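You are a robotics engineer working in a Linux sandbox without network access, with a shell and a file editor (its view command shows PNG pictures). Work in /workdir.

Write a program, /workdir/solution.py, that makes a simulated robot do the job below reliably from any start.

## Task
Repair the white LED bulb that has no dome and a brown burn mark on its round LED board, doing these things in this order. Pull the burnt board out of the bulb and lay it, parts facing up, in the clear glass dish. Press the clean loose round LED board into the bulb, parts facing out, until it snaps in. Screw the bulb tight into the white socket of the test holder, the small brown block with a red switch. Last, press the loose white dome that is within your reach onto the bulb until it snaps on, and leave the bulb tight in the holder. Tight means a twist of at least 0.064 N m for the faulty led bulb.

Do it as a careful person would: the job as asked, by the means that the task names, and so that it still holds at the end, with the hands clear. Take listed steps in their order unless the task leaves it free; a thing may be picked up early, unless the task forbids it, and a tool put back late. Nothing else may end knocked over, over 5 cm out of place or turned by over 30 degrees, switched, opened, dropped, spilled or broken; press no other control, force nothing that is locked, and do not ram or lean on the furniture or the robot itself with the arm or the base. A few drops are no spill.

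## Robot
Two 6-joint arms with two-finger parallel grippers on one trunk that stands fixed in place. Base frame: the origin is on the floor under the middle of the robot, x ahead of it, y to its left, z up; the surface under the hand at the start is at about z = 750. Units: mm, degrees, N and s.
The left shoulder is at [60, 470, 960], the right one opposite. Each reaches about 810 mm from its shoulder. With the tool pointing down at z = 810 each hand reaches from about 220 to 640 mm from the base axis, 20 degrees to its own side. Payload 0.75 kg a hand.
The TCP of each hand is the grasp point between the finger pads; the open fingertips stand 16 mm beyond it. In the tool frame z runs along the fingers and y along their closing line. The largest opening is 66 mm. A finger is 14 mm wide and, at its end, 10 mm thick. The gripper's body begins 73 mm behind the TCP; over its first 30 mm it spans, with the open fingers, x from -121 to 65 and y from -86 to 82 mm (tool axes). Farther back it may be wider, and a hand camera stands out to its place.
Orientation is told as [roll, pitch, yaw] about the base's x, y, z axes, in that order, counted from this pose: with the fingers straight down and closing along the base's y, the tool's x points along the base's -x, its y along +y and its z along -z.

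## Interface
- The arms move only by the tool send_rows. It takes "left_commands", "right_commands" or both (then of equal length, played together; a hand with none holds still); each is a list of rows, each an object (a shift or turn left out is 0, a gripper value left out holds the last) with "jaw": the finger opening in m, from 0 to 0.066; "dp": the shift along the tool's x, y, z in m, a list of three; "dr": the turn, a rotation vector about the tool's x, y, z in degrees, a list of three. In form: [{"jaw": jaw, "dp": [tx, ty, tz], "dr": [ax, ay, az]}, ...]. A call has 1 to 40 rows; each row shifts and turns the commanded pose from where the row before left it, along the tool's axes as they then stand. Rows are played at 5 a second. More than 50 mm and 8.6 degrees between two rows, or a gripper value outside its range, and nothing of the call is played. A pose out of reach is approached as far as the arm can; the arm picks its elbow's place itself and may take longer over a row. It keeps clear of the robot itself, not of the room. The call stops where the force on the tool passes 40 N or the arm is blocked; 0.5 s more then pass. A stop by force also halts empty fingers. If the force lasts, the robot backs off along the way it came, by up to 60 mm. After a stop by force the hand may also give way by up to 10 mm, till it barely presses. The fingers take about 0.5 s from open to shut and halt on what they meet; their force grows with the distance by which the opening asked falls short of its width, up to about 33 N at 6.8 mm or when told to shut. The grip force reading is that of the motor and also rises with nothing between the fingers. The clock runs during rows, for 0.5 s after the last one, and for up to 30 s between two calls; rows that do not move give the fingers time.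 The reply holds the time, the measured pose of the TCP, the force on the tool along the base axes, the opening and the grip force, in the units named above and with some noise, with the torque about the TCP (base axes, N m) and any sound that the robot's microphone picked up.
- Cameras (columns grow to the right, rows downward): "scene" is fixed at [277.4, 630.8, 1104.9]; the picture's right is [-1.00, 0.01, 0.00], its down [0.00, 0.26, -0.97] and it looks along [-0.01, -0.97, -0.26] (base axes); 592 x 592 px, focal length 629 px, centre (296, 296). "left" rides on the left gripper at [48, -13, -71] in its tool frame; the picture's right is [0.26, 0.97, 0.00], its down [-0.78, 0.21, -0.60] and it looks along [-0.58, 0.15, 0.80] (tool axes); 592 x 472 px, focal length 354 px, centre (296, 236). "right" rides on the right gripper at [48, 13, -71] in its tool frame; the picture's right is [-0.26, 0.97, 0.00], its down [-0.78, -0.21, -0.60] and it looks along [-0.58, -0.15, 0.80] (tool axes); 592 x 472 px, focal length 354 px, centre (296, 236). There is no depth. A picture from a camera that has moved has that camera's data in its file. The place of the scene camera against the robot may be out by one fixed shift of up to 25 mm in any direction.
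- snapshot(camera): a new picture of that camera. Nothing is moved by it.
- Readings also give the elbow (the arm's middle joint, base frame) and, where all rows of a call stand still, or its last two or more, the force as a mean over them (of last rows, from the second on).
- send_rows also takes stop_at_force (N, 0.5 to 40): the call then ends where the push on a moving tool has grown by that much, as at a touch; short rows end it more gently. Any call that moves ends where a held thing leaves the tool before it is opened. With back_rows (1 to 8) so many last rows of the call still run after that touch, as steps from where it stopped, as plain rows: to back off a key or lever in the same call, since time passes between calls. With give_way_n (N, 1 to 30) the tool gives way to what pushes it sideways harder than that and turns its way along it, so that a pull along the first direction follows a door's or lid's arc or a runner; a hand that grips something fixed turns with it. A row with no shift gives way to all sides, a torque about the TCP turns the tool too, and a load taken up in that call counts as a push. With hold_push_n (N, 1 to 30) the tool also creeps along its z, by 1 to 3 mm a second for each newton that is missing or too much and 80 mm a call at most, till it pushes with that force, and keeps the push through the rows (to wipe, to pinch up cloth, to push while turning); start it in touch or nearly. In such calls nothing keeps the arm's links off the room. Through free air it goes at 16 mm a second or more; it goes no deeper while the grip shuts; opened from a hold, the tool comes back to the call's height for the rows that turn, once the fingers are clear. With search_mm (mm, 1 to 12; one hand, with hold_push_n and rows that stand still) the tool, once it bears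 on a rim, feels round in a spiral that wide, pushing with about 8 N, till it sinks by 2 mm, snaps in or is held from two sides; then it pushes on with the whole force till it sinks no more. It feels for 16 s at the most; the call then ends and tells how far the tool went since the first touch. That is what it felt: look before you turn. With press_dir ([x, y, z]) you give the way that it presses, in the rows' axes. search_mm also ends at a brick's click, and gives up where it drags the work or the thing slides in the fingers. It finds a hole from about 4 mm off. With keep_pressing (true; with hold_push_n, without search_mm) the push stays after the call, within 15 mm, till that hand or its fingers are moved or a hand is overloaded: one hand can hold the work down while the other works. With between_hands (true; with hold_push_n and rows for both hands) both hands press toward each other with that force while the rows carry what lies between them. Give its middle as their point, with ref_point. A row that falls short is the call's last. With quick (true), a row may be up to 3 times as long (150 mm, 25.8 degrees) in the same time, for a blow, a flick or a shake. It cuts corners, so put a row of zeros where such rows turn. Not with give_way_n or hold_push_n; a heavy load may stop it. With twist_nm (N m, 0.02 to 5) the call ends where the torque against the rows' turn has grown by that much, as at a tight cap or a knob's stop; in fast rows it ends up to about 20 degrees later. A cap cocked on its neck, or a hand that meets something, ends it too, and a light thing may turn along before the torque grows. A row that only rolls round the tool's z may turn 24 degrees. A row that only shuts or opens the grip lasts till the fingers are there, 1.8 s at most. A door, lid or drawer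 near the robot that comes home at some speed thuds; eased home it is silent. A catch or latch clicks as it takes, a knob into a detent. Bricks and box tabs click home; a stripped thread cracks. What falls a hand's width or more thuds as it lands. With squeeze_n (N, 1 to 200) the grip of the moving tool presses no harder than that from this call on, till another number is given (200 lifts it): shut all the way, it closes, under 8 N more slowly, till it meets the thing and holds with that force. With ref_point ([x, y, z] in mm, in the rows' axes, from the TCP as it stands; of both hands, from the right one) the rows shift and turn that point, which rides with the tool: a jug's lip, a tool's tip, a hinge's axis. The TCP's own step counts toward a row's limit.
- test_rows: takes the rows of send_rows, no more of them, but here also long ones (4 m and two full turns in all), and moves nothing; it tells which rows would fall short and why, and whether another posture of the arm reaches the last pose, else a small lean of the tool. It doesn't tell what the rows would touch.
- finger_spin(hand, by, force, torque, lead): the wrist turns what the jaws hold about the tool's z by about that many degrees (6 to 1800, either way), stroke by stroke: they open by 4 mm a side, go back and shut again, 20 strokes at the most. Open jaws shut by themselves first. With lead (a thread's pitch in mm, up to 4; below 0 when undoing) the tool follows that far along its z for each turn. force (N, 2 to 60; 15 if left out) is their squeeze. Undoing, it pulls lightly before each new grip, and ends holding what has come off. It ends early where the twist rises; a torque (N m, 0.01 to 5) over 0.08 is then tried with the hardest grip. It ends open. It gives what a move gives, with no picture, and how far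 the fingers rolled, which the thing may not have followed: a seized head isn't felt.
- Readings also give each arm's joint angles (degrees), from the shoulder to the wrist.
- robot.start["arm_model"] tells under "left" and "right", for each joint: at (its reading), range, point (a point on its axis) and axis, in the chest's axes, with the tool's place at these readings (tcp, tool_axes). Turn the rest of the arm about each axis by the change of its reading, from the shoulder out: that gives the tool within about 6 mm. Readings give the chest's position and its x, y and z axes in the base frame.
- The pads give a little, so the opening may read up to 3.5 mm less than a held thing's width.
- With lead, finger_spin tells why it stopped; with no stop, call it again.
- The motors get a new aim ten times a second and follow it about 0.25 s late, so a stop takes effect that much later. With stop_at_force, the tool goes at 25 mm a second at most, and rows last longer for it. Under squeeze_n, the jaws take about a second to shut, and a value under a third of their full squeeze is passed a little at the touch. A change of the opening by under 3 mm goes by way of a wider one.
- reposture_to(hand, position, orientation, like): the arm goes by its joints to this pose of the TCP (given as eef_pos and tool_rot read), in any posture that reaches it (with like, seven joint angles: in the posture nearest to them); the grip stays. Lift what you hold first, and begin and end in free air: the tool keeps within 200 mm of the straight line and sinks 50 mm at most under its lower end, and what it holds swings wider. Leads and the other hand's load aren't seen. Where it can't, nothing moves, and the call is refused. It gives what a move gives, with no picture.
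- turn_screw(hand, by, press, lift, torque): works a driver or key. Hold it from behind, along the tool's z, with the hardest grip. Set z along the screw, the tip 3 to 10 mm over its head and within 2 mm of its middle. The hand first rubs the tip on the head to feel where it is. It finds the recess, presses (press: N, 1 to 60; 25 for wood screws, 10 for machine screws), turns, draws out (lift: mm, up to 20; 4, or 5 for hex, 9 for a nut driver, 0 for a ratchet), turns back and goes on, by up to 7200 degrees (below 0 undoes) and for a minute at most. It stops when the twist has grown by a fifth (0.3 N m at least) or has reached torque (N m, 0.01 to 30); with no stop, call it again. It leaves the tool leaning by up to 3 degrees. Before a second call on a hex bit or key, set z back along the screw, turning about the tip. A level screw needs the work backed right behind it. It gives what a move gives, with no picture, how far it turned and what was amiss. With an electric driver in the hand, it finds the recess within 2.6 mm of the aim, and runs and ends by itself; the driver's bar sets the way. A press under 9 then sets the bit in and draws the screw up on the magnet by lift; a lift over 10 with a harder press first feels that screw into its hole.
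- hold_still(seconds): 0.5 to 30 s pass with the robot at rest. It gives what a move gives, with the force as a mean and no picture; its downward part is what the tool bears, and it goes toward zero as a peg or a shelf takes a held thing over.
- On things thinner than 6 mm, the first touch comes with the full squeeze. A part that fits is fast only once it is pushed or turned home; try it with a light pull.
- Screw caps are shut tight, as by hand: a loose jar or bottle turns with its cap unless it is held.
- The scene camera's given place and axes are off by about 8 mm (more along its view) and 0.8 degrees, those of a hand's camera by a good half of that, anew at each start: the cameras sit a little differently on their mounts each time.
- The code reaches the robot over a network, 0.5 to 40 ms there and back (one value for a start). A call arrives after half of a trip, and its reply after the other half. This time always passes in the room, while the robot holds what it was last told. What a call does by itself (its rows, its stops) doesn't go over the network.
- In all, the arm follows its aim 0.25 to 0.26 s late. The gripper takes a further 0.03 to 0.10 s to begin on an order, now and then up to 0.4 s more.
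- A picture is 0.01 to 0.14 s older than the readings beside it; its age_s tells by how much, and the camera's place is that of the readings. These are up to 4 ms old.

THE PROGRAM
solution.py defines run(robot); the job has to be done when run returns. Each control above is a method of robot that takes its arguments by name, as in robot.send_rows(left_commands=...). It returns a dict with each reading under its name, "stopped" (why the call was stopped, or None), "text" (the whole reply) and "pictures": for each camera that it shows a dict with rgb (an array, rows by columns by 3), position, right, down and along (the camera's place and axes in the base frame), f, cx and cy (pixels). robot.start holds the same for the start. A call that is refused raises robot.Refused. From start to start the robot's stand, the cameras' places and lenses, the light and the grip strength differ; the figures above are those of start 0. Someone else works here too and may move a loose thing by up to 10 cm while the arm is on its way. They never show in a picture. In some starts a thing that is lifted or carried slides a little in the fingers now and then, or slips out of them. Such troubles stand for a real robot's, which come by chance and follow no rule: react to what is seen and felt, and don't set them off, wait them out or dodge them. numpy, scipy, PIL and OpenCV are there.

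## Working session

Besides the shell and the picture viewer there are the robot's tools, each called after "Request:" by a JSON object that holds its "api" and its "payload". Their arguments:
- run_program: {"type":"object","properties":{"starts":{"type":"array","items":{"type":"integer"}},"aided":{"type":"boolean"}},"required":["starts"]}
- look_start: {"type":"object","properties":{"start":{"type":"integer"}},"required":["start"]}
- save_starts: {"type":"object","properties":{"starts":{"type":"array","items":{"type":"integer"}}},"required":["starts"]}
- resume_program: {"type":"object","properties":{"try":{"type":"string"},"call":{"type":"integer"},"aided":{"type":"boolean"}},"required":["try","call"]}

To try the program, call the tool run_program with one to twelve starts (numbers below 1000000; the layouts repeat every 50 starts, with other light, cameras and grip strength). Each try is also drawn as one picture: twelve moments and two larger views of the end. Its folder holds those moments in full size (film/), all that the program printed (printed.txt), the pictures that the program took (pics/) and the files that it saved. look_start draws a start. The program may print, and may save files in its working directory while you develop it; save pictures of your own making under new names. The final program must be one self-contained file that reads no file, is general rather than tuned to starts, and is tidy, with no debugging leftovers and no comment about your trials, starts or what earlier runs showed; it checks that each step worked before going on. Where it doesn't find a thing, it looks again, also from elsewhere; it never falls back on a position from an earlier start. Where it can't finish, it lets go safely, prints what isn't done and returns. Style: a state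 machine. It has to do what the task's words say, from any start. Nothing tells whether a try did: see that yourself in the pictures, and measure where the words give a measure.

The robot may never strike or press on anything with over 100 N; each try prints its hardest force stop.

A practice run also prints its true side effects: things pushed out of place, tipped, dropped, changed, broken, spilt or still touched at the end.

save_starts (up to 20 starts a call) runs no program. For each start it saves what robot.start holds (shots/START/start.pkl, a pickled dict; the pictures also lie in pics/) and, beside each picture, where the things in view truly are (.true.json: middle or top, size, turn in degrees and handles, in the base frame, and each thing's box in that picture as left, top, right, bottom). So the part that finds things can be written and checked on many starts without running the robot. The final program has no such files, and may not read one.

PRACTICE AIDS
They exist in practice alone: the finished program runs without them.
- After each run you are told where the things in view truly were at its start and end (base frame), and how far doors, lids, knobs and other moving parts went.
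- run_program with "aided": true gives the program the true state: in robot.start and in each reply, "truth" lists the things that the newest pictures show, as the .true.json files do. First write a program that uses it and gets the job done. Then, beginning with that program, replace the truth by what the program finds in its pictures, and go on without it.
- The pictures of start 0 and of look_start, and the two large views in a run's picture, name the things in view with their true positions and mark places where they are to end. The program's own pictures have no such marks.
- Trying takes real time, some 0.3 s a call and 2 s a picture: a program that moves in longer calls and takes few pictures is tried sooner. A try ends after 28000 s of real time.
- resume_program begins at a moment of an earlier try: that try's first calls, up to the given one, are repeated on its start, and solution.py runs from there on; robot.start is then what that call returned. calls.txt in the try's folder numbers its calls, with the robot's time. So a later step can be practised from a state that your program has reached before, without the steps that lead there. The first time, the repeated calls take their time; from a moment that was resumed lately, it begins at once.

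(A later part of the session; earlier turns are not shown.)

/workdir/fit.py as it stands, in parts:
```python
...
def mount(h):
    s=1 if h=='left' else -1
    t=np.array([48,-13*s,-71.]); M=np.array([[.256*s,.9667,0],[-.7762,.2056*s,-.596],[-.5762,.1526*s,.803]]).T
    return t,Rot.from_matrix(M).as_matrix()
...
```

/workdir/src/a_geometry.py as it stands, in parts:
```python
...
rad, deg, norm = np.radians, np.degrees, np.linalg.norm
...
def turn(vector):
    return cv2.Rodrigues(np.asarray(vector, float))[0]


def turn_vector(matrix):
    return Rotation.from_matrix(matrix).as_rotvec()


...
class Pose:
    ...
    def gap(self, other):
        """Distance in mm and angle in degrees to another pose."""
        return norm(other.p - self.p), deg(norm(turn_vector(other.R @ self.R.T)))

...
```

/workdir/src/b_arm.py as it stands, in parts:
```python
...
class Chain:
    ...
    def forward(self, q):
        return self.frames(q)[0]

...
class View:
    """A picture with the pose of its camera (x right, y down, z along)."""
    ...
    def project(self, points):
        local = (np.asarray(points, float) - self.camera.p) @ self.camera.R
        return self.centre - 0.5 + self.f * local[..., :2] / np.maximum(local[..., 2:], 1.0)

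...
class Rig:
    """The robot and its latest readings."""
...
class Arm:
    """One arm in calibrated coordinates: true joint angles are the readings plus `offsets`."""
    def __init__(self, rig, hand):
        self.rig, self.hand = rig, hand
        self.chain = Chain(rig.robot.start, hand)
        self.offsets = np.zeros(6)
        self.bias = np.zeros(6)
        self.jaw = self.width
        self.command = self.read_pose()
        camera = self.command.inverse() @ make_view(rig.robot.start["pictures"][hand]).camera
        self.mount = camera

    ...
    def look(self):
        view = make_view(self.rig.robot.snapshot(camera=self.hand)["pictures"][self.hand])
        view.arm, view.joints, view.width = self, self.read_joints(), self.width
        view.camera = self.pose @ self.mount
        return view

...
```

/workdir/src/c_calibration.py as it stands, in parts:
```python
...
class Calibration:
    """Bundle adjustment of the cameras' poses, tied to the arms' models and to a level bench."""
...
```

```bash
cd /workdir && cat src/c_calibration.py dev/rec.py dev/e5.py mont.py crop.py
```

```text
# ---------------------------------------------------------------------------
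# Self-calibration: joint offsets and camera mounts from overlapping pictures
# ---------------------------------------------------------------------------
TABLE_GUESS = 750.0
PARAMETER_SPREAD = np.r_[rad([1.0, 1.0, 1.0, 4.0, 4.0, 4.0]), [3.5] * 3, rad([0.4] * 3)]
READING_SPREAD = np.r_[[0.3] * 3, rad([0.05] * 3)]
FINGER_HULL = np.array([[x * w, y, z] for x in (-1, 1) for w, z, ys in
                        ((5, 16, (0, 3)), (31, -48, (4, 26)), (31, -58, (4, 26))) for y in ys], float)


def finger_mask(view, grow):
    """Pixels that the hand's own fingers may cover, widened by `grow` pixels."""
    mask = np.zeros(view.rgb.shape[:2], np.uint8)
    if view.arm is None:
        return mask > 0
    inside = View(view.rgb, view.f, view.centre, view.arm.mount)
    for side in (-1, 1):
        corners = inside.project((FINGER_HULL + EY * view.width / 2) * [1, side, 1])
        cv2.fillConvexPoly(mask, cv2.convexHull(corners.round().astype(np.int32)), 1)
    return cv2.dilate(mask, cv2.getStructuringElement(cv2.MORPH_ELLIPSE, (2 * grow + 1,) * 2)) > 0


def find_features(view):
    grey = cv2.cvtColor(view.rgb, cv2.COLOR_RGB2GRAY).astype(np.float32)
    stretched = (255 * np.clip(np.log((grey + 8) / 20) / np.log(263 / 20), 0, 1)).astype(np.uint8)
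    sift = cv2.SIFT_create(1500, contrastThreshold=0.012, enable_precise_upscale=True)
    keys, descriptors = sift.detectAndCompute(stretched, (~finger_mask(view, 16)).astype(np.uint8))
    if descriptors is None:
        return np.zeros((0, 3)), np.zeros((0, 128), np.float32)
    spots = np.array([(*key.pt, key.size) for key in keys])
    return spots, np.sqrt(descriptors / descriptors.sum(1, keepdims=True))


def match_pair(view_a, features_a, view_b, features_b):
    """Index pairs of features that look alike and agree with one camera motion."""
    (spots_a, look_a), (spots_b, look_b) = features_a, features_b
    if min(len(spots_a), len(spots_b)) < 15:
        return []
    distance = np.sqrt(np.maximum(2 - 2 * look_a @ look_b.T, 0))
    rows, best = np.arange(len(distance)), distance.argmin(1)
    two = np.partition(distance, 1, axis=1)
    a = rows[(two[:, 0] < 0.8 * two[:, 1]) & (distance.argmin(0)[best] == rows)]
    b = best[a]
    across = np.cross(view_a.rays(spots_a[a, :2]), view_b.rays(spots_b[b, :2]))
    apart = np.abs(unit(across) @ (view_a.camera.p - view_b.camera.p))
    keep = (apart < 70) & (norm(spots_a[a, :2] - spots_b[b, :2], axis=1) > 2)
    a, b = a[keep], b[keep]
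    if len(a) < 14:
        return []
    flat_a, flat_b = ((s[:, :2] + 0.5 - v.centre) / v.f for s, v in ((spots_a[a], view_a), (spots_b[b], view_b)))
    _, agree = cv2.findEssentialMat(flat_a, flat_b, np.eye(3), cv2.RANSAC, 0.999, 1.0 / view_a.f)
    if agree is None or agree.sum() < 12:
        return []
    return list(zip(a[agree.ravel() > 0], b[agree.ravel() > 0]))


def find_tracks(views):
    """Sightings as rows of (view, point, column, row, size)."""
    features = [find_features(view) for view in views]
    parent = {}

    def root(node):
        while parent.setdefault(node, node) != node:
            parent[node] = node = parent[parent[node]]
        return node

    for i, view in enumerate(views):
        for j in range(i):
            for a, b in match_pair(view, features[i], views[j], features[j]):
                parent[root((i, a))] = root((j, b))
    groups = {}
    for node in list(parent):
        groups.setdefault(root(node), []).append(node)
    tracks = [g for g in groups.values() if len({i for i, _ in g}) == len(g)]
    return np.array([(i, n, *features[i][0][k]) for n, g in enumerate(tracks) for i, k in g]).reshape(-1, 5)


def sum_by(index, values, count):
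    total = np.zeros((count,) + values.shape[1:])
    np.add.at(total, index, values)
    return total


class Calibration:
    """Bundle adjustment of the cameras' poses, tied to the arms' models and to a level bench."""

    def __init__(self, arms, views):
        self.arms, self.views = arms, views
        self.given_mounts = [arm.mount for arm in arms]
        self.parameters = np.zeros((len(arms), 12))
        self.table = TABLE_GUESS
        seen = find_tracks(views)
        if len(seen) < 200:
            raise Trouble("the pictures have too little in common to calibrate the arms")
        self.view_of, self.point_of = seen[:, 0].astype(int), seen[:, 1].astype(int)
        self.pixels, self.trust = seen[:, 2:4], 1 / (0.3 ** 2 * (1 + (seen[:, 4] / 6) ** 2))
        self.points = self.triangulate()
        self.errors = None
        for step in range(36):
            self.improve(max(0.6, 30 * 0.8 ** step), max(1.0, 30 * 0.85 ** step))

    def triangulate(self):
        rays = np.zeros((len(self.pixels), 3))
        for i, view in enumerate(self.views):
            rays[self.view_of == i] = view.rays(self.pixels[self.view_of == i])
        origins = np.array([view.camera.p for view in self.views])[self.view_of]
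        weights = np.eye(3) - rays[:, :, None] * rays[:, None] + 0.003 * np.outer(UP, UP)
        anchors = origins + rays * (self.table - origins[:, 2:]) / np.minimum(rays[:, 2:], -0.2)
        count = self.point_of.max() + 1
        return np.linalg.solve(sum_by(self.point_of, weights, count),
                               sum_by(self.point_of, weights @ anchors[..., None], count))[..., 0]

    def model_terms(self, normal, gradient):
        """Add the ties between each camera pose and its arm's model, and the models' priors."""
        first = 6 * len(self.views)
        for i, view in enumerate(self.views):
            arm = view.arm
            q = view.joints + arm.offsets
            tool = arm.chain.forward(q)
            expected = tool @ arm.mount
            miss = np.r_[view.camera.p - expected.p, turn_vector(view.camera.R @ expected.R.T)] / READING_SPREAD
            slope = np.zeros((6, len(gradient)))
            slope[:, 6 * i:6 * i + 6] = np.eye(6)
            column = first + 12 * self.arms.index(arm)
            slope[:, column:column + 6] = -arm.chain.jacobian(q, expected.p)
            slope[:, column + 6:column + 12] = -np.kron(np.eye(2), tool.R)
            slope /= READING_SPREAD[:, None]
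            weight = 1 / (1 + miss @ miss / 50)
            normal += weight * slope.T @ slope
            gradient += weight * slope.T @ miss
        priors = np.r_[np.tile(PARAMETER_SPREAD, len(self.arms)), 5.0] ** -2
        normal[first:, first:] += np.diag(priors)
        gradient[first:] += priors * np.r_[self.parameters.ravel(), self.table - TABLE_GUESS]

    def improve(self, pixel_scale, level_scale):
        """One robust Gauss-Newton step, with the points eliminated."""
        views, points = len(self.views), len(self.points)
        axes = np.array([view.camera.R for view in self.views])[self.view_of]
        f = np.array([view.f for view in self.views])[self.view_of, None]
        centres = np.array([view.centre for view in self.views])[self.view_of] - 0.5
        offset = self.points[self.point_of] - np.array([view.camera.p for view in self.views])[self.view_of]
        local = np.einsum("nji,nj->ni", axes, offset)
        depth = np.maximum(local[:, 2:], 20.0)
        miss = centres + f * local[:, :2] / depth - self.pixels
        self.errors = norm(miss, axis=1)
        weight = (self.trust * (local[:, 2] > 20) / (1 + (self.errors / pixel_scale) ** 2))[:, None, None]
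        lens = np.concatenate([np.broadcast_to(np.eye(2), (len(f), 2, 2)), -(local[:, :2] / depth)[..., None]], 2)
        by_point = (f / depth)[..., None] * lens @ axes.transpose(0, 2, 1)
        by_view = np.concatenate([-by_point, by_point @ skew(offset)], 2)
        point_t, view_t = weight * by_point.transpose(0, 2, 1), weight * by_view.transpose(0, 2, 1)

        size = 6 * views + self.parameters.size + 1
        normal, gradient = np.zeros((size, size)), np.zeros(size)
        for i, block in enumerate(sum_by(self.view_of, view_t @ by_view, views)):
            normal[6 * i:6 * i + 6, 6 * i:6 * i + 6] = block
        gradient[:6 * views] = sum_by(self.view_of, view_t @ miss[..., None], views).ravel()
        point_normal = sum_by(self.point_of, point_t @ by_point, points) + 1e-4 * np.eye(3)
        point_gradient = sum_by(self.point_of, point_t @ miss[..., None], points)[..., 0]
        link = np.zeros((size, points, 3))
        link[:6 * views].reshape(views, 6, points, 3)[self.view_of, :, self.point_of] = view_t @ by_point

        height = self.points[:, 2] - self.table
        level = 0.1 / (1 + (height / (2 * level_scale)) ** 2) ** 2 / level_scale ** 2
        point_normal[:, 2, 2] += level
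        point_gradient[:, 2] += level * height
        link[-1, :, 2] = -level
        normal[-1, -1] += level.sum()
        gradient[-1] -= level @ height
        self.model_terms(normal, gradient)

        spread = np.linalg.inv(point_normal)
        reduced = np.einsum("anj,njk->ank", link, spread, optimize=True).reshape(size, -1)
        link = link.reshape(size, -1)
        change = -np.linalg.solve(normal - reduced @ link.T, gradient - reduced @ point_gradient.ravel())
        pull = point_gradient + (change @ link).reshape(points, 3)
        self.points -= np.clip(np.einsum("nij,nj->ni", spread, pull), -100, 100)
        for view, step in zip(self.views, change[:6 * views].reshape(views, 6)):
            view.camera = Pose(view.camera.p + step[:3], turn(step[3:]) @ view.camera.R)
        self.parameters += change[6 * views:-1].reshape(-1, 12)
        self.table += change[-1]
        for arm, given, values in zip(self.arms, self.given_mounts, self.parameters):
            arm.offsets = values[:6].copy()
            arm.mount = Pose(given.p + values[6:9], turn(values[9:]) @ given.R)


# ---- development recorder
import pickle, os
np.set_printoptions(precision=1, suppress=True, linewidth=220)
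class Recorder:
    def __init__(s, robot): s.r=robot; s.start=robot.start; s.Refused=robot.Refused; s.log=[]
    def __getattr__(s, n):
        def f(**k):
            r=getattr(s.r,n)(**k); s.log.append((n,k,r)); return r
        return f
    def dump(s, **extra): pickle.dump(dict(start=s.start,log=s.log,**extra),open('log.pkl','wb'))
def truth(robot):
    T={t['name']:t for t in robot.start.get('truth',[])}
    for n,k,r in robot.log: T.update({t['name']:t for t in r.get('truth',[])})
    return T
# x, y (toward own side), z, roll(outward), pitch, yaw
SURVEY=[(290,170,1010,0,22,0),(340,30,960,-15,18,25),(400,120,930,0,-5,-20),(330,90,920,25,10,-60),
        (380,220,950,-25,20,40),(330,150,900,-10,-15,75),(390,60,900,-35,-10,-10),(400,200,990,10,18,-35),(300,230,930,0,0,0),(400,140,890,-20,-25,10)]
def spose(arm,s):
    m=-arm.chain.mirror
    x,y,z,r,p,w=s
    return Pose(np.array([x,m*y,z],float),Rotation.from_euler('xyz',[m*r,p,m*w],degrees=True).as_matrix()@TOOL_DOWN)
def run(robot):
    robot=Recorder(robot); rig=Rig(robot); L,R=Arm(rig,'left'),Arm(rig,'right')
    park=(280,380,1000,0,0,0)
    L.go(L.swing(spose(L,park)))
    views=[]
    for a in (R,L):
        for s in SURVEY:
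            g=spose(a,s); a.go(a.swing(g)); a.rest(); views.append(a.look())
            print(a.hand,s,a.pose.p-g.p,a.pose.gap(g)[1].round(1),deg(a.joints),rig.readings['clock'])
        a.go(a.swing(spose(a,park)))
    robot.dump()
import sys,cv2,numpy as np,glob,os
# usage: mont.py run cols scale n1 n2 ...
run=sys.argv[1]; cols=int(sys.argv[2]); sc=float(sys.argv[3])
d=glob.glob(f'runs/{run}*')[0]
fs=sorted(glob.glob(d+'/pics/*.png'))
if len(sys.argv)>4:
    sel=[]
    for a in sys.argv[4:]:
        if '-' in a:
            lo,hi=map(int,a.split('-')); sel+=[f for f in fs if lo<=int(os.path.basename(f).split('_')[0])<=hi]
        else: sel+=[f for f in fs if int(os.path.basename(f).split('_')[0])==int(a)]
    fs=sel
ims=[]
for f in fs:
    im=cv2.imread(f)
    if im.shape[0]>472: im=im[-472:]
    im=cv2.resize(im,None,fx=sc,fy=sc,interpolation=cv2.INTER_AREA if sc<1 else cv2.INTER_CUBIC)
    cv2.putText(im,os.path.basename(f)[:-4],(5,18),0,.55,(0,255,0),2); ims.append(im)
while len(ims)%cols: ims.append(ims[0]*0)
cv2.imwrite('v/m.png',np.vstack([np.hstack(ims[i:i+cols]) for i in range(0,len(ims),cols)]))
import sys,cv2,numpy as np,glob
# crop.py gamma size  run:pic:cx:cy:half ...
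gam=float(sys.argv[1]); S=int(sys.argv[2]); ims=[]
for a in sys.argv[3:]:
    r,p,cx,cy,h=a.split(':'); cx,cy,h=int(cx),int(cy),int(h)
    f=glob.glob(glob.glob(f'runs/{r}*')[0]+f'/pics/{int(p):03d}_*.png')[0]
    im=cv2.copyMakeBorder(cv2.imread(f),400,400,400,400,0)[400+cy-h:400+cy+h,400+cx-h:400+cx+h]
    im=cv2.resize(im,(S,S),interpolation=cv2.INTER_CUBIC)
    im=(255*(im/255.)**gam).astype(np.uint8)
    cv2.putText(im,a,(5,18),0,.55,(0,255,0),2);ims.append(im)
cols=min(len(ims),max(1,1600//S))
while len(ims)%cols: ims.append(ims[0]*0)
cv2.imwrite('v/c.png',np.vstack([np.hstack(ims[i:i+cols]) for i in range(0,len(ims),cols)]))
```

```bash
cd /workdir && sed -i 's/self.jaw = self.width$/self.jaw = JAW_OPEN/' src/b_arm.py && cat > dev/off.py <<'EOF'
# offline helpers
import pickle, glob, time, sys
import numpy as np
np.set_printoptions(precision=2, suppress=True, linewidth=220)
src=''.join(open(f).read() for f in sorted(glob.glob('/workdir/src/[a-z]_*.py')))
open('/tmp/lib.py','w').write(src)
sys.path.insert(0,'/tmp')
from lib import *
class Fake:
    class Refused(Exception): pass
    def __init__(s,run):
        s.d=pickle.load(open(glob.glob(f'/workdir/runs/{run}*/log.pkl')[0],'rb')); s.start=s.d['start']; s.log=s.d['log']; s.cur=None
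    def snapshot(s,camera): return s.cur
def load(run):
    f=Fake(run); rig=Rig(f); A={h:Arm(rig,h) for h in('left','right')}; views=[]
    T={t['name']:t for t in f.start.get('truth',[])}
    for n,k,r in f.log:
        T.update({t['name']:t for t in r.get('truth',[])})
        if n=='snapshot':
            if k['camera']=='scene': continue
            f.cur=r; v=A[k['camera']].look(); v.truth={t['name']:t for t in r.get('truth',[])}; views.append(v)
        elif 'left_eef_pos' in r: rig.readings=r
    return f,A,views,T
EOF
cat > t.py <<'EOF'
import sys; sys.path.insert(0,'dev')
from off import *
for run in ('008_start0','008_start2','008_start4'):
    f,A,V,T=load(run)
    t=time.process_time()
    c=Calibration([A['left'],A['right']],V)
    print(run,time.process_time()-t,len(c.pixels),len(c.points),'med err',np.median(c.errors),'table',c.table)
    for a,p in zip(c.arms,c.parameters): print(a.hand,deg(p[:6]),p[6:9],deg(p[9:]),a.mount.p)
    print([int(((c.view_of==i)&(c.errors<1)).sum()) for i in range(len(V))])
    print(np.array([v.camera.gap(v.arm.chain.forward(v.joints+v.arm.offsets)@v.arm.mount) for v in V]).T)
print({k:(v['centre'],v['size']) for k,v in T.items()})
EOF
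python3 t.py
```

```text
008_start0 18.426050126 2678 969 med err 0.26502709572971384 table 748.0558602440839
left [-1.07  0.65 -0.37  0.76 -1.77 -2.46] [  1.7   -3.4  -11.16] [-0.32 -0.38  0.01] [ 49.31 -14.34 -81.99]
right [-0.22  0.26  0.19 -1.36  0.96 -0.34] [-2.62 -3.34 -2.16] [ 0.17 -0.42  0.02] [ 44.78   9.55 -73.04]
[109, 96, 83, 127, 85, 30, 33, 99, 74, 96, 186, 123, 168, 234, 143, 52, 139, 144, 92, 102]
[[ 0.28  0.33  0.19  0.22  0.39 24.13 16.57  0.37  0.28  0.3   0.21  0.07  0.44  0.26  0.25  0.09  0.14  0.44  0.16  0.32]
 [ 0.02  0.02  0.05  0.07  0.09  4.71  2.84  0.04  0.11  0.05  0.05  0.06  0.05  0.09  0.02  0.03  0.06  0.05  0.03  0.07]]
008_start2 18.650241047999998 2722 989 med err 0.256700484411036 table 750.682571257136
left [-0.64 -0.06 -0.1   0.28 -1.69  1.76] [ 3.46  0.71 -2.67] [0.26 0.01 0.  ] [ 50.06 -11.25 -73.57]
right [-0.9  -0.26  0.43  1.23  0.18 -3.58] [-4.96  1.15  4.19] [-0.19 -0.64 -0.06] [ 42.29  13.69 -66.8 ]
[106, 120, 93, 133, 101, 22, 32, 102, 67, 111, 160, 131, 144, 183, 168, 31, 168, 130, 115, 115]
[[ 0.15  0.41  0.14  0.27  0.27  0.2   0.07  0.1   0.4   0.18  0.27  0.44  0.21  0.31  0.38 21.52  0.22  0.56  0.15  0.27]
 [ 0.03  0.04  0.01  0.05  0.07  0.01  0.02  0.03  0.01  0.03  0.04  0.03  0.05  0.07  0.07  4.44  0.03  0.07  0.06  0.02]]
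008_start4 20.025516220999997 3327 1203 med err 0.24415247453844618 table 749.8011993649059
left [ 0.98  0.08  0.06 -3.17 -0.76  2.66] [ 2.73 -0.99 -5.29] [ 0.11 -0.12  0.03] [ 52.13 -12.78 -76.25]
right [-0.25 -0.17  0.58  0.62 -1.26  0.7 ] [ 7.27 -2.29 -6.17] [-0.33  0.13  0.05] [ 54.94  11.27 -76.96]
[112, 129, 167, 171, 147, 35, 118, 156, 107, 147, 131, 148, 180, 198, 196, 38, 225, 168, 123, 133]
[[ 0.08  0.48  0.33  0.33  0.48 27.9   0.22  0.41  0.24  0.19  0.17  0.47  0.23  0.57  0.43  0.34  0.54  0.22  0.4   0.21]
 [ 0.02  0.04  0.06  0.08  0.05  7.43  0.08  0.06  0.06  0.11  0.03  0.05  0.06  0.05  0.08  0.03  0.04  0.03  0.07  0.04]]Traceback (most recent call last):
  File "/workdir/t.py", line 11, in <module>
    print({k:(v['centre'],v['size']) for k,v in T.items()})
                          ~^^^^^^^^
KeyError: 'size'
```

```bash
cd /workdir && python3 - <<'EOF'
s=open('src/c_calibration.py').read()
s=s.replace("""            weight = 1 / (1 + miss @ miss / 50)
            normal += weight * slope.T @ slope
            gradient += weight * slope.T @ miss
""","""            normal += slope.T @ slope
            gradient += slope.T @ miss
""")
open('src/c_calibration.py','w').write(s)
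EOF
cat > t.py <<'EOF'
import sys; sys.path.insert(0,'dev')
from off import *
import cProfile,pstats
for run in ('008_start0','008_start2','008_start4'):
    f,A,V,T=load(run)
    t=time.process_time()
    pr=cProfile.Profile(); pr.enable()
    c=Calibration([A['left'],A['right']],V)
    pr.disable()
    print(run,time.process_time()-t,len(c.pixels),len(c.points),'med err',np.median(c.errors),'table',c.table)
    for a,p in zip(c.arms,c.parameters): print(a.hand,deg(p[:6]),p[6:9],deg(p[9:]),a.mount.p)
    print([int(((c.view_of==i)&(c.errors<1)).sum()) for i in range(len(V))])
    print(np.array([v.camera.gap(v.arm.chain.forward(v.joints+v.arm.offsets)@v.arm.mount) for v in V]).T)
    ims=[np.max([v.rgb for v in V if v.arm.hand==h],0) for h in ('left','right')]
    cv2.imwrite(f'v/max_{run}.png',np.hstack(ims)[...,::-1])
pstats.Stats(pr).sort_stats('tottime').print_stats(6)
print(T)
cv2.imwrite('v/m.png',np.vstack([cv2.imread(f'v/max_{r}.png') for r in ('008_start0','008_start2','008_start4')]))
EOF
python3 t.py
```

```text
008_start0 17.552173142999997 2678 969 med err 0.25915111987053474 table 747.6644125162421
left [-0.99  0.68 -0.39  0.76 -1.79 -2.46] [  1.71  -3.6  -11.08] [-0.36 -0.37  0.01] [ 49.33 -14.53 -81.91]
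right [-0.24  0.33  0.09 -1.36  0.93 -0.38] [-2.83 -3.19 -1.69] [ 0.26 -0.42  0.02] [ 44.56   9.7  -72.57]
[110, 96, 82, 135, 85, 41, 39, 100, 75, 94, 186, 121, 166, 231, 143, 51, 144, 143, 92, 102]
[[0.29 0.4  0.18 0.22 0.33 0.24 0.16 0.15 0.19 0.3  0.18 0.14 0.42 0.21 0.22 0.11 0.17 0.45 0.18 0.39]
 [0.02 0.04 0.05 0.05 0.07 0.03 0.04 0.07 0.1  0.04 0.05 0.04 0.05 0.09 0.02 0.03 0.06 0.05 0.03 0.07]]
008_start2 18.655439208 2722 989 med err 0.25678635357872015 table 750.8634940239991
left [-0.62 -0.06 -0.1   0.27 -1.67  1.75] [ 3.63  0.33 -2.89] [0.21 0.01 0.  ] [ 50.23 -11.63 -73.8 ]
right [-0.89 -0.3   0.45  1.23  0.17 -3.58] [-4.95  1.18  4.22] [-0.18 -0.64 -0.06] [ 42.3   13.72 -66.77]
[106, 120, 93, 133, 101, 22, 32, 102, 67, 110, 165, 134, 144, 182, 165, 48, 168, 128, 111, 112]
[[0.15 0.41 0.14 0.27 0.27 0.2  0.07 0.1  0.4  0.17 0.26 0.44 0.22 0.2  0.32 0.11 0.22 0.52 0.09 0.27]
 [0.04 0.04 0.01 0.05 0.07 0.01 0.02 0.02 0.01 0.03 0.03 0.02 0.03 0.07 0.06 0.04 0.03 0.07 0.05 0.03]]
008_start4 20.103992467000005 3327 1203 med err 0.2437551199290261 table 749.8522575797175
left [ 0.99  0.06  0.06 -3.16 -0.77  2.67] [ 2.72 -1.01 -5.24] [ 0.11 -0.12  0.03] [ 52.12 -12.8  -76.2 ]
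right [-0.27 -0.14  0.54  0.63 -1.25  0.69] [ 7.39 -2.24 -6.29] [-0.29  0.13  0.05] [ 55.06  11.32 -77.08]
[112, 129, 167, 172, 146, 45, 118, 160, 114, 147, 131, 148, 180, 198, 196, 38, 229, 168, 123, 133]
[[0.07 0.49 0.32 0.27 0.45 0.03 0.18 0.35 0.25 0.19 0.16 0.49 0.23 0.56 0.43 0.34 0.51 0.21 0.39 0.21]
 [0.02 0.03 0.06 0.07 0.05 0.02 0.08 0.06 0.06 0.1  0.03 0.05 0.06 0.05 0.08 0.03 0.04 0.03 0.07 0.04]]
         311092 function calls in 11.426 seconds

   Ordered by: internal time
   List reduced from 177 to 6 due to restriction <6>

   ncalls  tottime  percall  cumtime  percall filename:lineno(function)
      117    6.720    0.057    6.720    0.057 {findEssentialMat}
       20    1.798    0.090    1.798    0.090 {method 'detectAndCompute' of 'cv2.Feature2D' objects}
      190    0.458    0.002    7.777    0.041 /tmp/lib.py:355(match_pair)
      108    0.404    0.004    0.404    0.004 {built-in method numpy._core._multiarray_umath.c_einsum}
     7992    0.324    0.000    0.324    0.000 {Rodrigues}
      380    0.248    0.001    0.248    0.001 {method 'argmin' of 'numpy.ndarray' objects}


{'faulty led bulb': {'name': 'faulty led bulb', 'centre': [370.0, 50.0, 786.0], 'size': [58.0, 57.0, 73.0], 'yaw': -90.0, 'tilt': 0, 'foot_top_z': [750.0, 823.0]}, 'faulty led board': {'name': 'faulty led board', 'centre': [370.0, 50.0, 827.0], 'size': [53.0, 52.0, 14.0], 'yaw': -90.0, 'tilt': 0, 'foot_top_z': [820.0, 834.0]}, 'glass dish': {'name': 'glass dish', 'centre': [370.0, -150.0, 763.0], 'size': [92.0, 90.0, 25.0], 'yaw': -90.0, 'tilt': 0, 'foot_top_z': [750.0, 775.0]}, 'bulb test holder': {'name': 'bulb test holder', 'centre': [547.0, 220.0, 775.0], 'size': [129.0, 68.0, 50.0], 'yaw': -90.0, 'tilt': 0, 'foot_top_z': [750.0, 800.0]}, 'new led board': {'name': 'new led board',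 'centre': [350.0, -50.0, 757.0], 'size': [53.0, 52.0, 14.0], 'yaw': -90.0, 'tilt': 0, 'foot_top_z': [750.0, 764.0]}, 'bulb diffuser': {'name': 'bulb diffuser', 'centre': [360.0, 170.0, 768.0], 'size': [58.0, 55.0, 37.0], 'yaw': -90.0, 'tilt': 0, 'foot_top_z': [750.0, 787.0]}, 'black crocodile clip': {'name': 'black crocodile clip', 'centre': [523.0, -39.0, 754.0], 'size': [43.0, 10.0, 9.0], 'yaw': 176.0, 'tilt': 3, 'foot_top_z': [749.0, 760.0]}, 'green hook clip': {'name': 'green hook clip', 'centre': [539.0, 5.0, 753.0], 'size': [56.0, 10.0, 9.0], 'yaw': 99.0, 'tilt': 3, 'foot_top_z': [747.0, 759.0]}, 'yellow hook clip': {'name': 'yellow hook clip', 'centre': [551.0, 7.0, 753.0], 'size': [56.0, 10.0, 9.0], 'yaw': 96.0, 'tilt': 3, 'foot_top_z': [747.0, 759.0]}, 'red hook clip': {'name': 'red hook clip', 'centre': [565.0, -4.0, 753.0], 'size': [56.0, 10.0, 9.0], 'yaw': 103.0, 'tilt': 3, 'foot_top_z': [747.0, 759.0]}, 'red lead plug': {'name': 'red lead plug', 'centre': [587.0, -5.0, 754.0], 'size': [24.0, 9.0, 8.0], 'yaw': 104.0, 'tilt': 0, 'foot_top_z': [750.0, 758.0]}, 'usb lead socket': {'name': 'usb lead socket', 'centre': [577.0, 24.0, 754.0], 'size': [36.0, 15.0, 8.0], 'yaw': 95.0, 'tilt': 0, 'foot_top_z': [750.0, 758.0]}, 'bulb test switch': {'name': 'bulb test switch', 'centre': [546.0, 186.0, 778.0], 'moves': 'turns', 'axis': [0.0, 1.0, 0.0], 'pivot': [547.0, 186.0, 775.0], 'now': -12.0, 'shut_open': [-12.0, 12.0]}, 'green hook clip lead': {'name': 'green hook clip lead', 'centre': [621.0, -150.0, 752.0], 'corners': [[736.0, -237.0, 755.0], [543.0, -23.0, 755.0], [543.0, -23.0, 755.0], [736.0, -237.0, 755.0]], 'top_z': 755.0}, 'yellow hook clip lead': {'name': 'yellow hook clip lead', 'centre': [625.0, -147.0, 752.0], 'corners': [[737.0, -234.0, 755.0], [554.0,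 -21.0, 755.0], [554.0, -21.0, 755.0], [737.0, -234.0, 755.0]], 'top_z': 755.0}, 'red hook clip lead': {'name': 'red hook clip lead', 'centre': [634.0, -149.0, 752.0], 'corners': [[738.0, -231.0, 755.0], [571.0, -32.0, 755.0], [571.0, -32.0, 755.0], [738.0, -231.0, 755.0]], 'top_z': 755.0}, 'bulb test holder cord': {'name': 'bulb test holder cord', 'centre': [541.0, 329.0, 767.0], 'corners': [[565.0, 372.0, 793.0], [565.0, 372.0, 793.0], [517.0, 315.0, 752.0], [547.0, 285.0, 758.0]], 'top_z': 793.0}, 'bulb test holder plug': {'name': 'bulb test holder plug', 'centre': [565.0, 402.0, 781.0], 'size': [34.0, 34.0, 42.0], 'yaw': 0.0, 'tilt': 0, 'foot_top_z': [760.0, 802.0]}, 'black tester clip': {'name': 'black tester clip', 'centre': [596.0, -290.0, 755.0], 'size': [43.0, 13.0, 9.0], 'yaw': -56.0, 'tilt': 0, 'foot_top_z': [750.0, 759.0]}, 'black crocodile clip lead': {'name': 'black crocodile clip lead', 'centre': [641.0, -133.0, 753.0], 'corners': [[740.0, -228.0, 755.0], [564.0, -42.0, 761.0], [545.0, -40.0, 755.0], [740.0, -228.0, 755.0]], 'top_z': 761.0}, 'usb lead socket lead': {'name': 'usb lead socket lead', 'centre': [648.0, -120.0, 752.0], 'corners': [[741.0, -226.0, 755.0], [578.0, 6.0, 754.0], [578.0, 6.0, 754.0], [741.0, -226.0, 755.0]], 'top_z': 755.0}, 'red tester clip': {'name': 'red tester clip', 'centre': [584.0, -348.0, 755.0], 'size': [43.0, 11.0, 9.0], 'yaw': -98.0, 'tilt': 1, 'foot_top_z': [750.0, 759.0]}, 'black probe plug': {'name': 'black probe plug', 'centre': [624.0, -302.0, 754.0], 'size': [23.0, 15.0, 8.0], 'yaw': -56.0, 'tilt': 0, 'foot_top_z': [750.0, 758.0]}, 'red probe plug': {'name': 'red probe plug', 'centre': [595.0, -376.0, 754.0], 'size': [23.0, 15.0, 8.0], 'yaw': -98.0, 'tilt': 1, 'foot_top_z': [750.0, 758.0]}, 'black probe lead': {'name':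 'black probe lead', 'centre': [596.0, -381.0, 754.0], 'corners': [[671.0, -314.0, 753.0], [622.0, -302.0, 760.0], [554.0, -470.0, 752.0], [565.0, -483.0, 752.0]], 'top_z': 760.0}, 'red tester lead': {'name': 'red tester lead', 'centre': [662.0, -201.0, 753.0], 'corners': [[891.0, -249.0, 773.0], [857.0, -215.0, 753.0], [528.0, -193.0, 751.0], [585.0, -326.0, 754.0]], 'top_z': 773.0}, 'hot air wand': {'name': 'hot air wand', 'centre': [624.0, 260.0, 780.0], 'size': [220.0, 31.0, 31.0], 'yaw': 90.0, 'tilt': 0, 'foot_top_z': [764.0, 796.0]}, 'amber screwdriver': {'name': 'amber screwdriver', 'centre': [664.0, -457.0, 757.0], 'size': [108.0, 16.0, 15.0], 'yaw': -151.0, 'tilt': 1, 'foot_top_z': [748.0, 765.0]}, 'hot air hose': {'name': 'hot air hose', 'centre': [686.0, 9.0, 765.0], 'corners': [[853.0, -20.0, 783.0], [624.0, 150.0, 780.0], [612.0, 13.0, 757.0], [686.0, -51.0, 757.0]], 'top_z': 783.0}}
```

View /workdir/v/m.png

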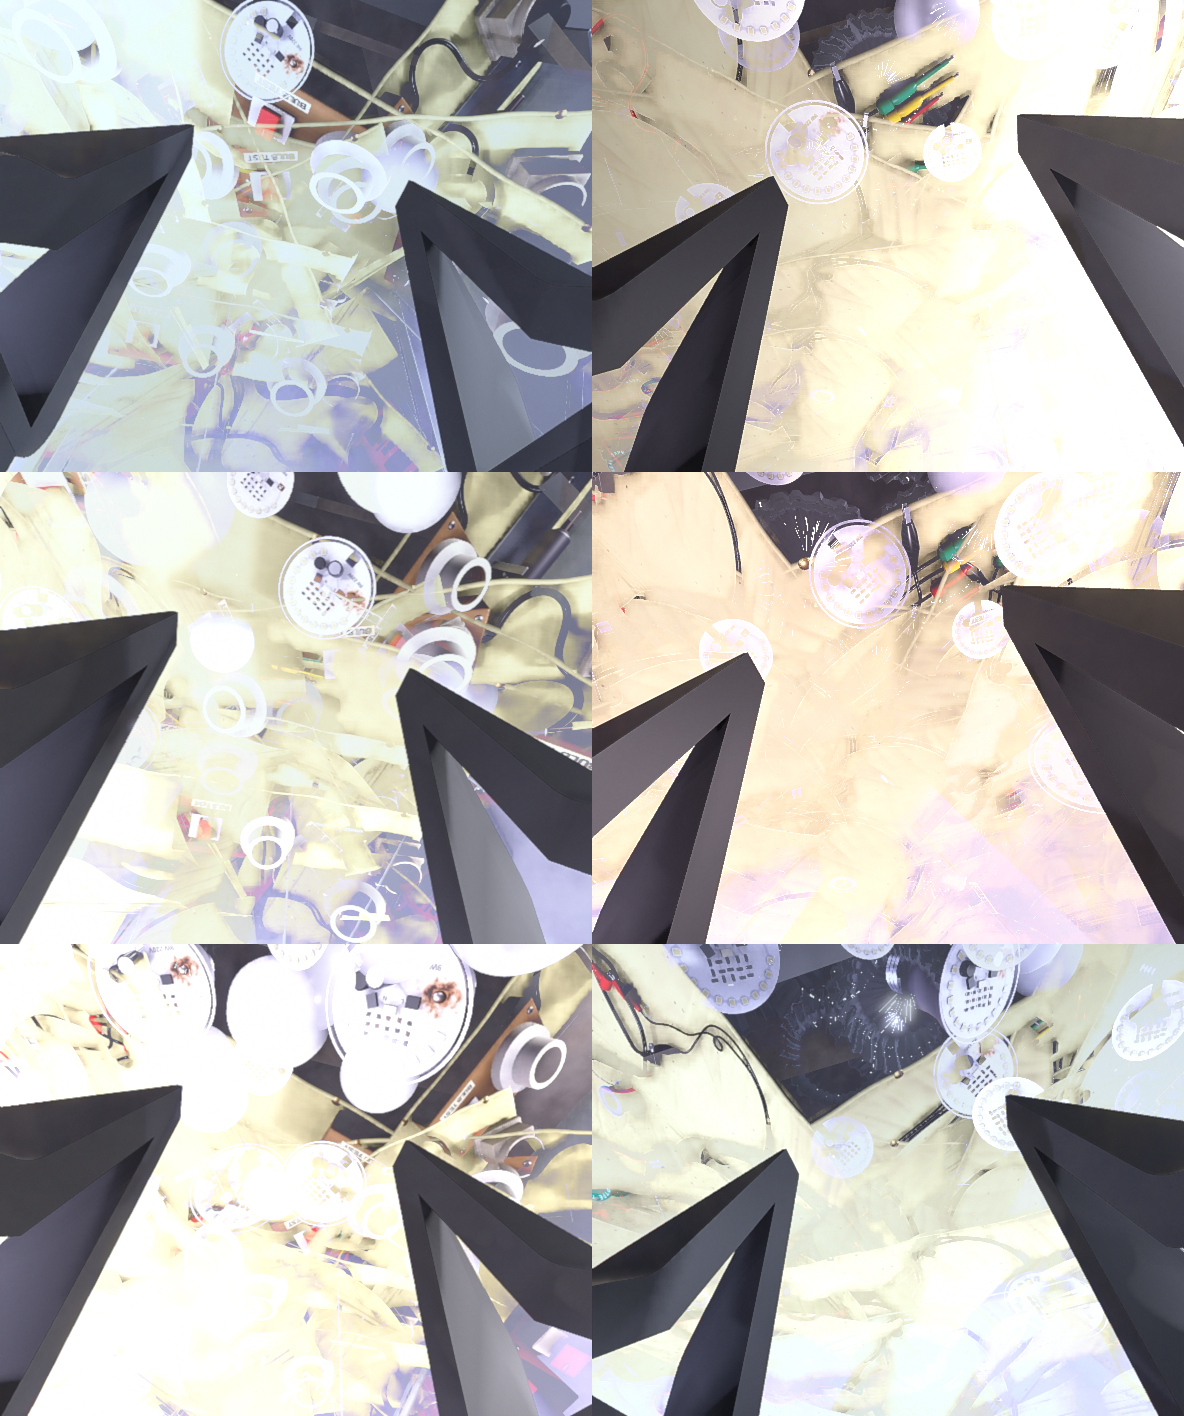

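```bash
cd /workdir && cat > t.py <<'EOF'
import sys; sys.path.insert(0,'dev')
from off import *
ims=[]
for run in ('008_start0','008_start2','008_start4'):
    f,A,V,T=load(run)
    for h in ('left','right'):
        im=np.max([v.rgb for v in V if v.arm.hand==h],0)
        v=[v for v in V if v.arm.hand==h][0]
        ins=View(im,v.f,v.centre,A[h].mount)
        print(run,h,A[h].mount.p,[x.width for x in V if x.arm.hand==h], deg(turn_vector(A[h].mount.R)))
        for s in(-1,1):
            c=ins.project([0,s*33,16]).round().astype(int)
            cr=im[c[1]-50:c[1]+50,c[0]-50:c[0]+50]
            cr=(255*(cr/255.)**.6).astype(np.uint8)
            ims.append(cv2.resize(cr,(400,400),interpolation=cv2.INTER_CUBIC))
cv2.imwrite('v/m.png',np.vstack([np.hstack(ims[i:i+4]) for i in (0,4,8)])[...,::-1])
EOF
python3 t.py
```

```text
008_start0 left [ 47.62 -10.94 -70.83] [66.0, 66.0, 66.0, 66.0, 66.0, 66.0, 66.0, 66.0, 66.0, 66.0] [-30.96 -23.95  72.51]
008_start0 right [ 47.4   12.89 -70.88] [66.0, 66.0, 66.0, 66.0, 66.0, 66.0, 66.0, 66.0, 66.0, 66.0] [-25.53 -33.28 100.79]
008_start2 left [ 46.6  -11.96 -70.9 ] [65.8, 65.8, 65.8, 65.8, 65.8, 65.8, 65.8, 65.8, 65.8, 65.8] [-31.14 -23.93  72.41]
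008_start2 right [ 47.25  12.54 -70.99] [65.9, 65.9, 65.9, 65.9, 65.9, 65.9, 65.9, 65.9, 65.9, 65.9] [-25.61 -33.39 100.81]
008_start4 left [ 49.4  -11.79 -70.96] [66.0, 66.0, 66.0, 66.0, 66.0, 66.0, 66.0, 66.0, 66.0, 66.0] [-31.25 -23.92  72.45]
008_start4 right [ 47.67  13.57 -70.79] [66.0, 66.0, 66.0, 66.0, 66.0, 66.0, 66.0, 66.0, 66.0, 66.0] [-25.68 -33.36 100.87]
```

View /workdir/v/m.png

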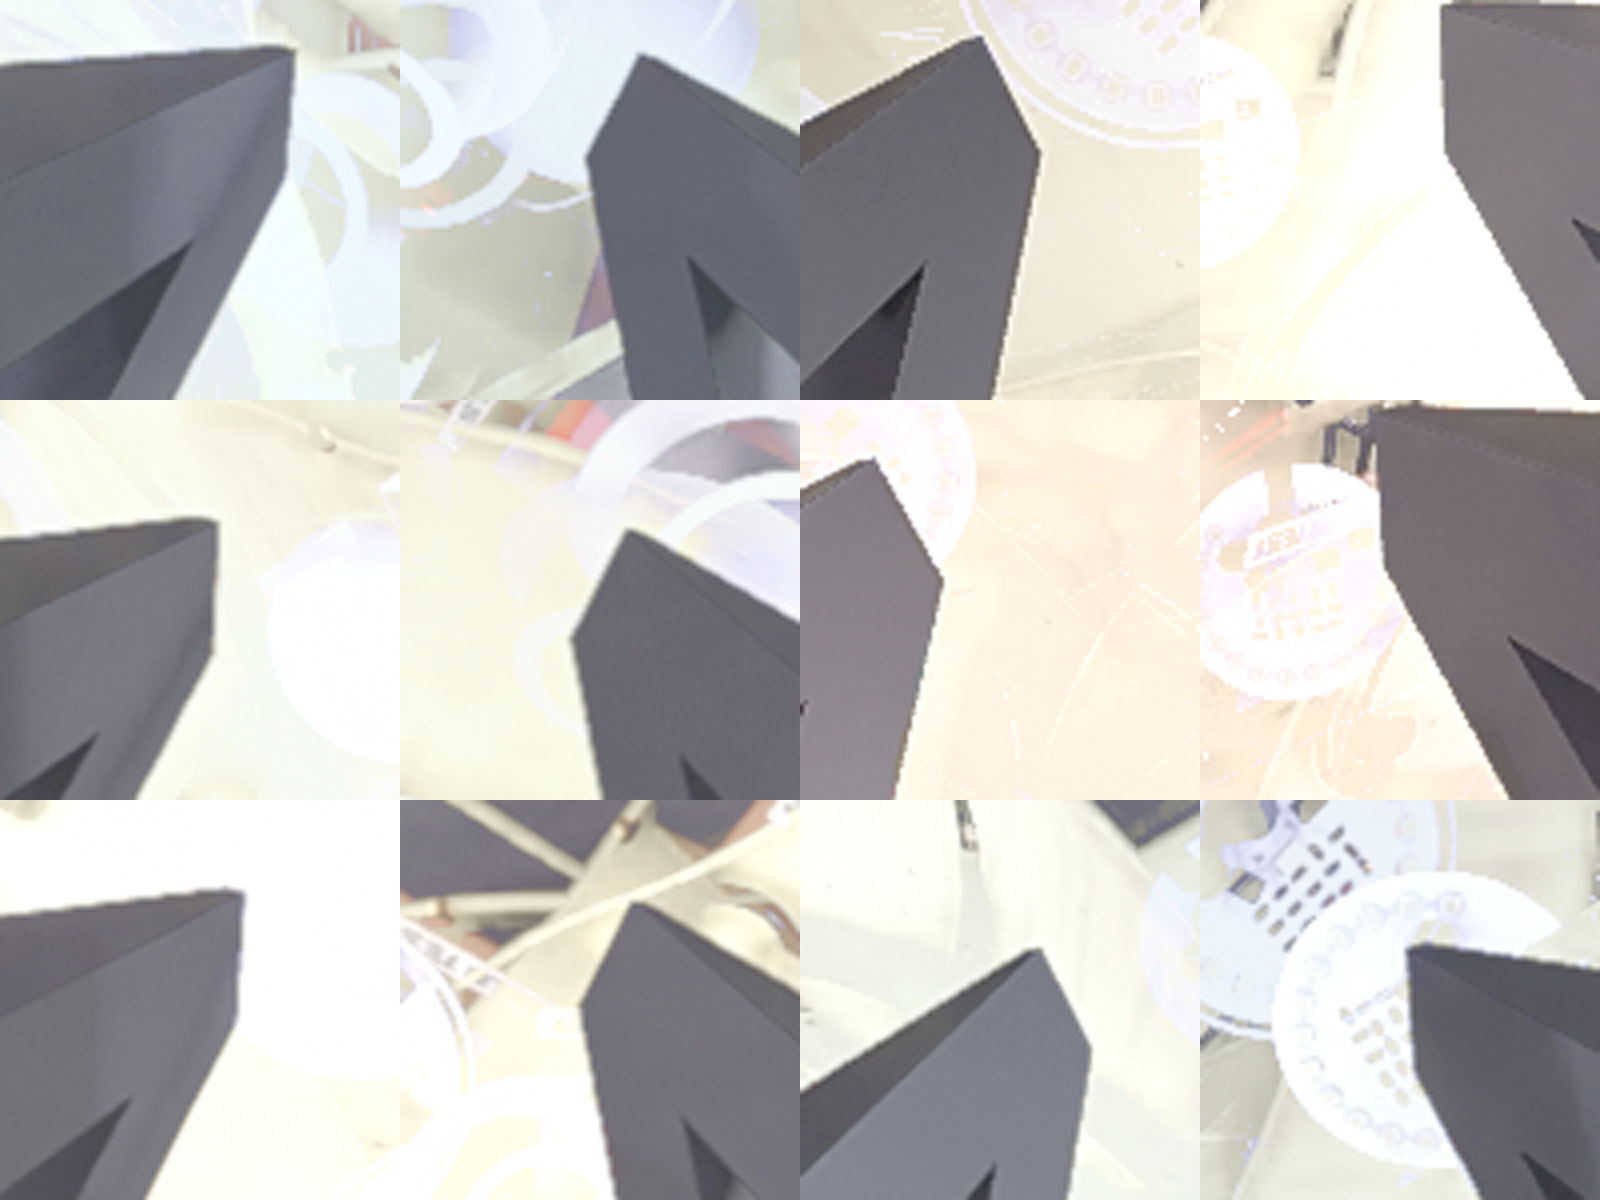

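```bash
cd /workdir && cat > t.py <<'EOF'
import sys; sys.path.insert(0,'dev')
from off import *
C={('008_start0','left'):[(295,48),(286,178),(240,53),(187,160)],('008_start0','right'):[(182,36),(241,153),(241,6),(246,156)],
('008_start2','left'):[(219,121),(213,253),(229,128),(171,237)],('008_start2','right'):[(75,58),(143,180),(178,11),(184,170)],
('008_start4','left'):[(245,92),(237,224),(237,102),(180,207)],('008_start4','right'):[(241,148),(292,250),(207,146),(216,270)]}
BA={('008_start0','left'):([49.33,-14.53,-81.91],[-0.36,-0.37,0.01]),('008_start0','right'):([44.56,9.7,-72.57],[0.26,-0.42,0.02]),
('008_start2','left'):([50.23,-11.63,-73.8],[0.21,0.01,0]),('008_start2','right'):([42.3,13.72,-66.77],[-0.18,-0.64,-0.06]),
('008_start4','left'):([52.12,-12.8,-76.2],[0.11,-0.12,0.03]),('008_start4','right'):([55.06,11.32,-77.08],[-0.29,0.13,0.05])}
for run in ('008_start0','008_start2','008_start4'):
    f,A,V,T=load(run)
    for h in ('left','right'):
        v=[v for v in V if v.arm.hand==h][0]
        ins=View(v.rgb,v.f,v.centre,A[h].mount)
        px=[]
        for i,s in enumerate((-1,1)):
            c=ins.project([0,s*33,16]).round().astype(int)
            for k in (0,1): px.append(c-50+(np.array(C[run,h][2*i+k])+.5)/4-.5)
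        px=np.array(px)
        R=turn(rad(BA[run,h][1]))@A[h].mount.R
        def res(x):
            P=np.array([[x[3],-33,16],[-x[3],-33,16],[x[3],33,16],[-x[3],33,16]])
            return (View(v.rgb,v.f,v.centre,Pose(x[:3],R)).project(P)-px).ravel()
        r=least_squares(res,[48,0,-71,5])
        print(run,h,v.f,r.x,r.x[:3]-BA[run,h][0],r.fun)
EOF
python3 t.py
```

```text
008_start0 left 353.8 [ 46.11 -14.52 -82.06   5.04] [-3.22  0.01 -0.15] [ 0.12  1.02 -0.58  0.82  0.41 -1.01  0.06 -1.02]
008_start0 right 353.8 [ 41.11   9.75 -72.27   5.03] [-3.45  0.05  0.3 ] [-0.1   0.22  0.34  0.76 -0.31 -0.13  0.12 -0.76]
008_start2 left 353.8 [ 46.59 -11.95 -73.17   4.93] [-3.64 -0.32  0.63] [ 0.5  -0.49 -0.32 -0.34 -0.22  0.52  0.    0.39]
008_start2 right 353.8 [ 38.8   13.74 -67.27   5.05] [-3.5   0.02 -0.5 ] [-0.36 -0.52  0.26  0.11 -0.52  0.61  0.66 -0.25]
008_start4 left 353.8 [ 48.52 -12.76 -75.69   5.03] [-3.6   0.04  0.51] [ 0.26  0.05 -0.21 -0.34 -0.16 -0.13  0.1   0.45]
008_start4 right 353.8 [ 51.63  11.18 -76.65   4.96] [-3.43 -0.14  0.43] [-0.18 -0.14  0.13 -0.12  0.03  0.19  0.03  0.05]
```

```bash
cd /workdir && ls runs/004_start0/pics | grep png && python3 mont.py 004_start0 3 0.9
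```

```text
000_left.png
000_right.png
000_scene.png
002_right.png
006_left.png
009_right.png
011_right.png
012_scene.png
014_right.png
016_right.png
018_right.png
020_right.png
021_scene.png
024_right.png
026_left.png
027_scene.png
```

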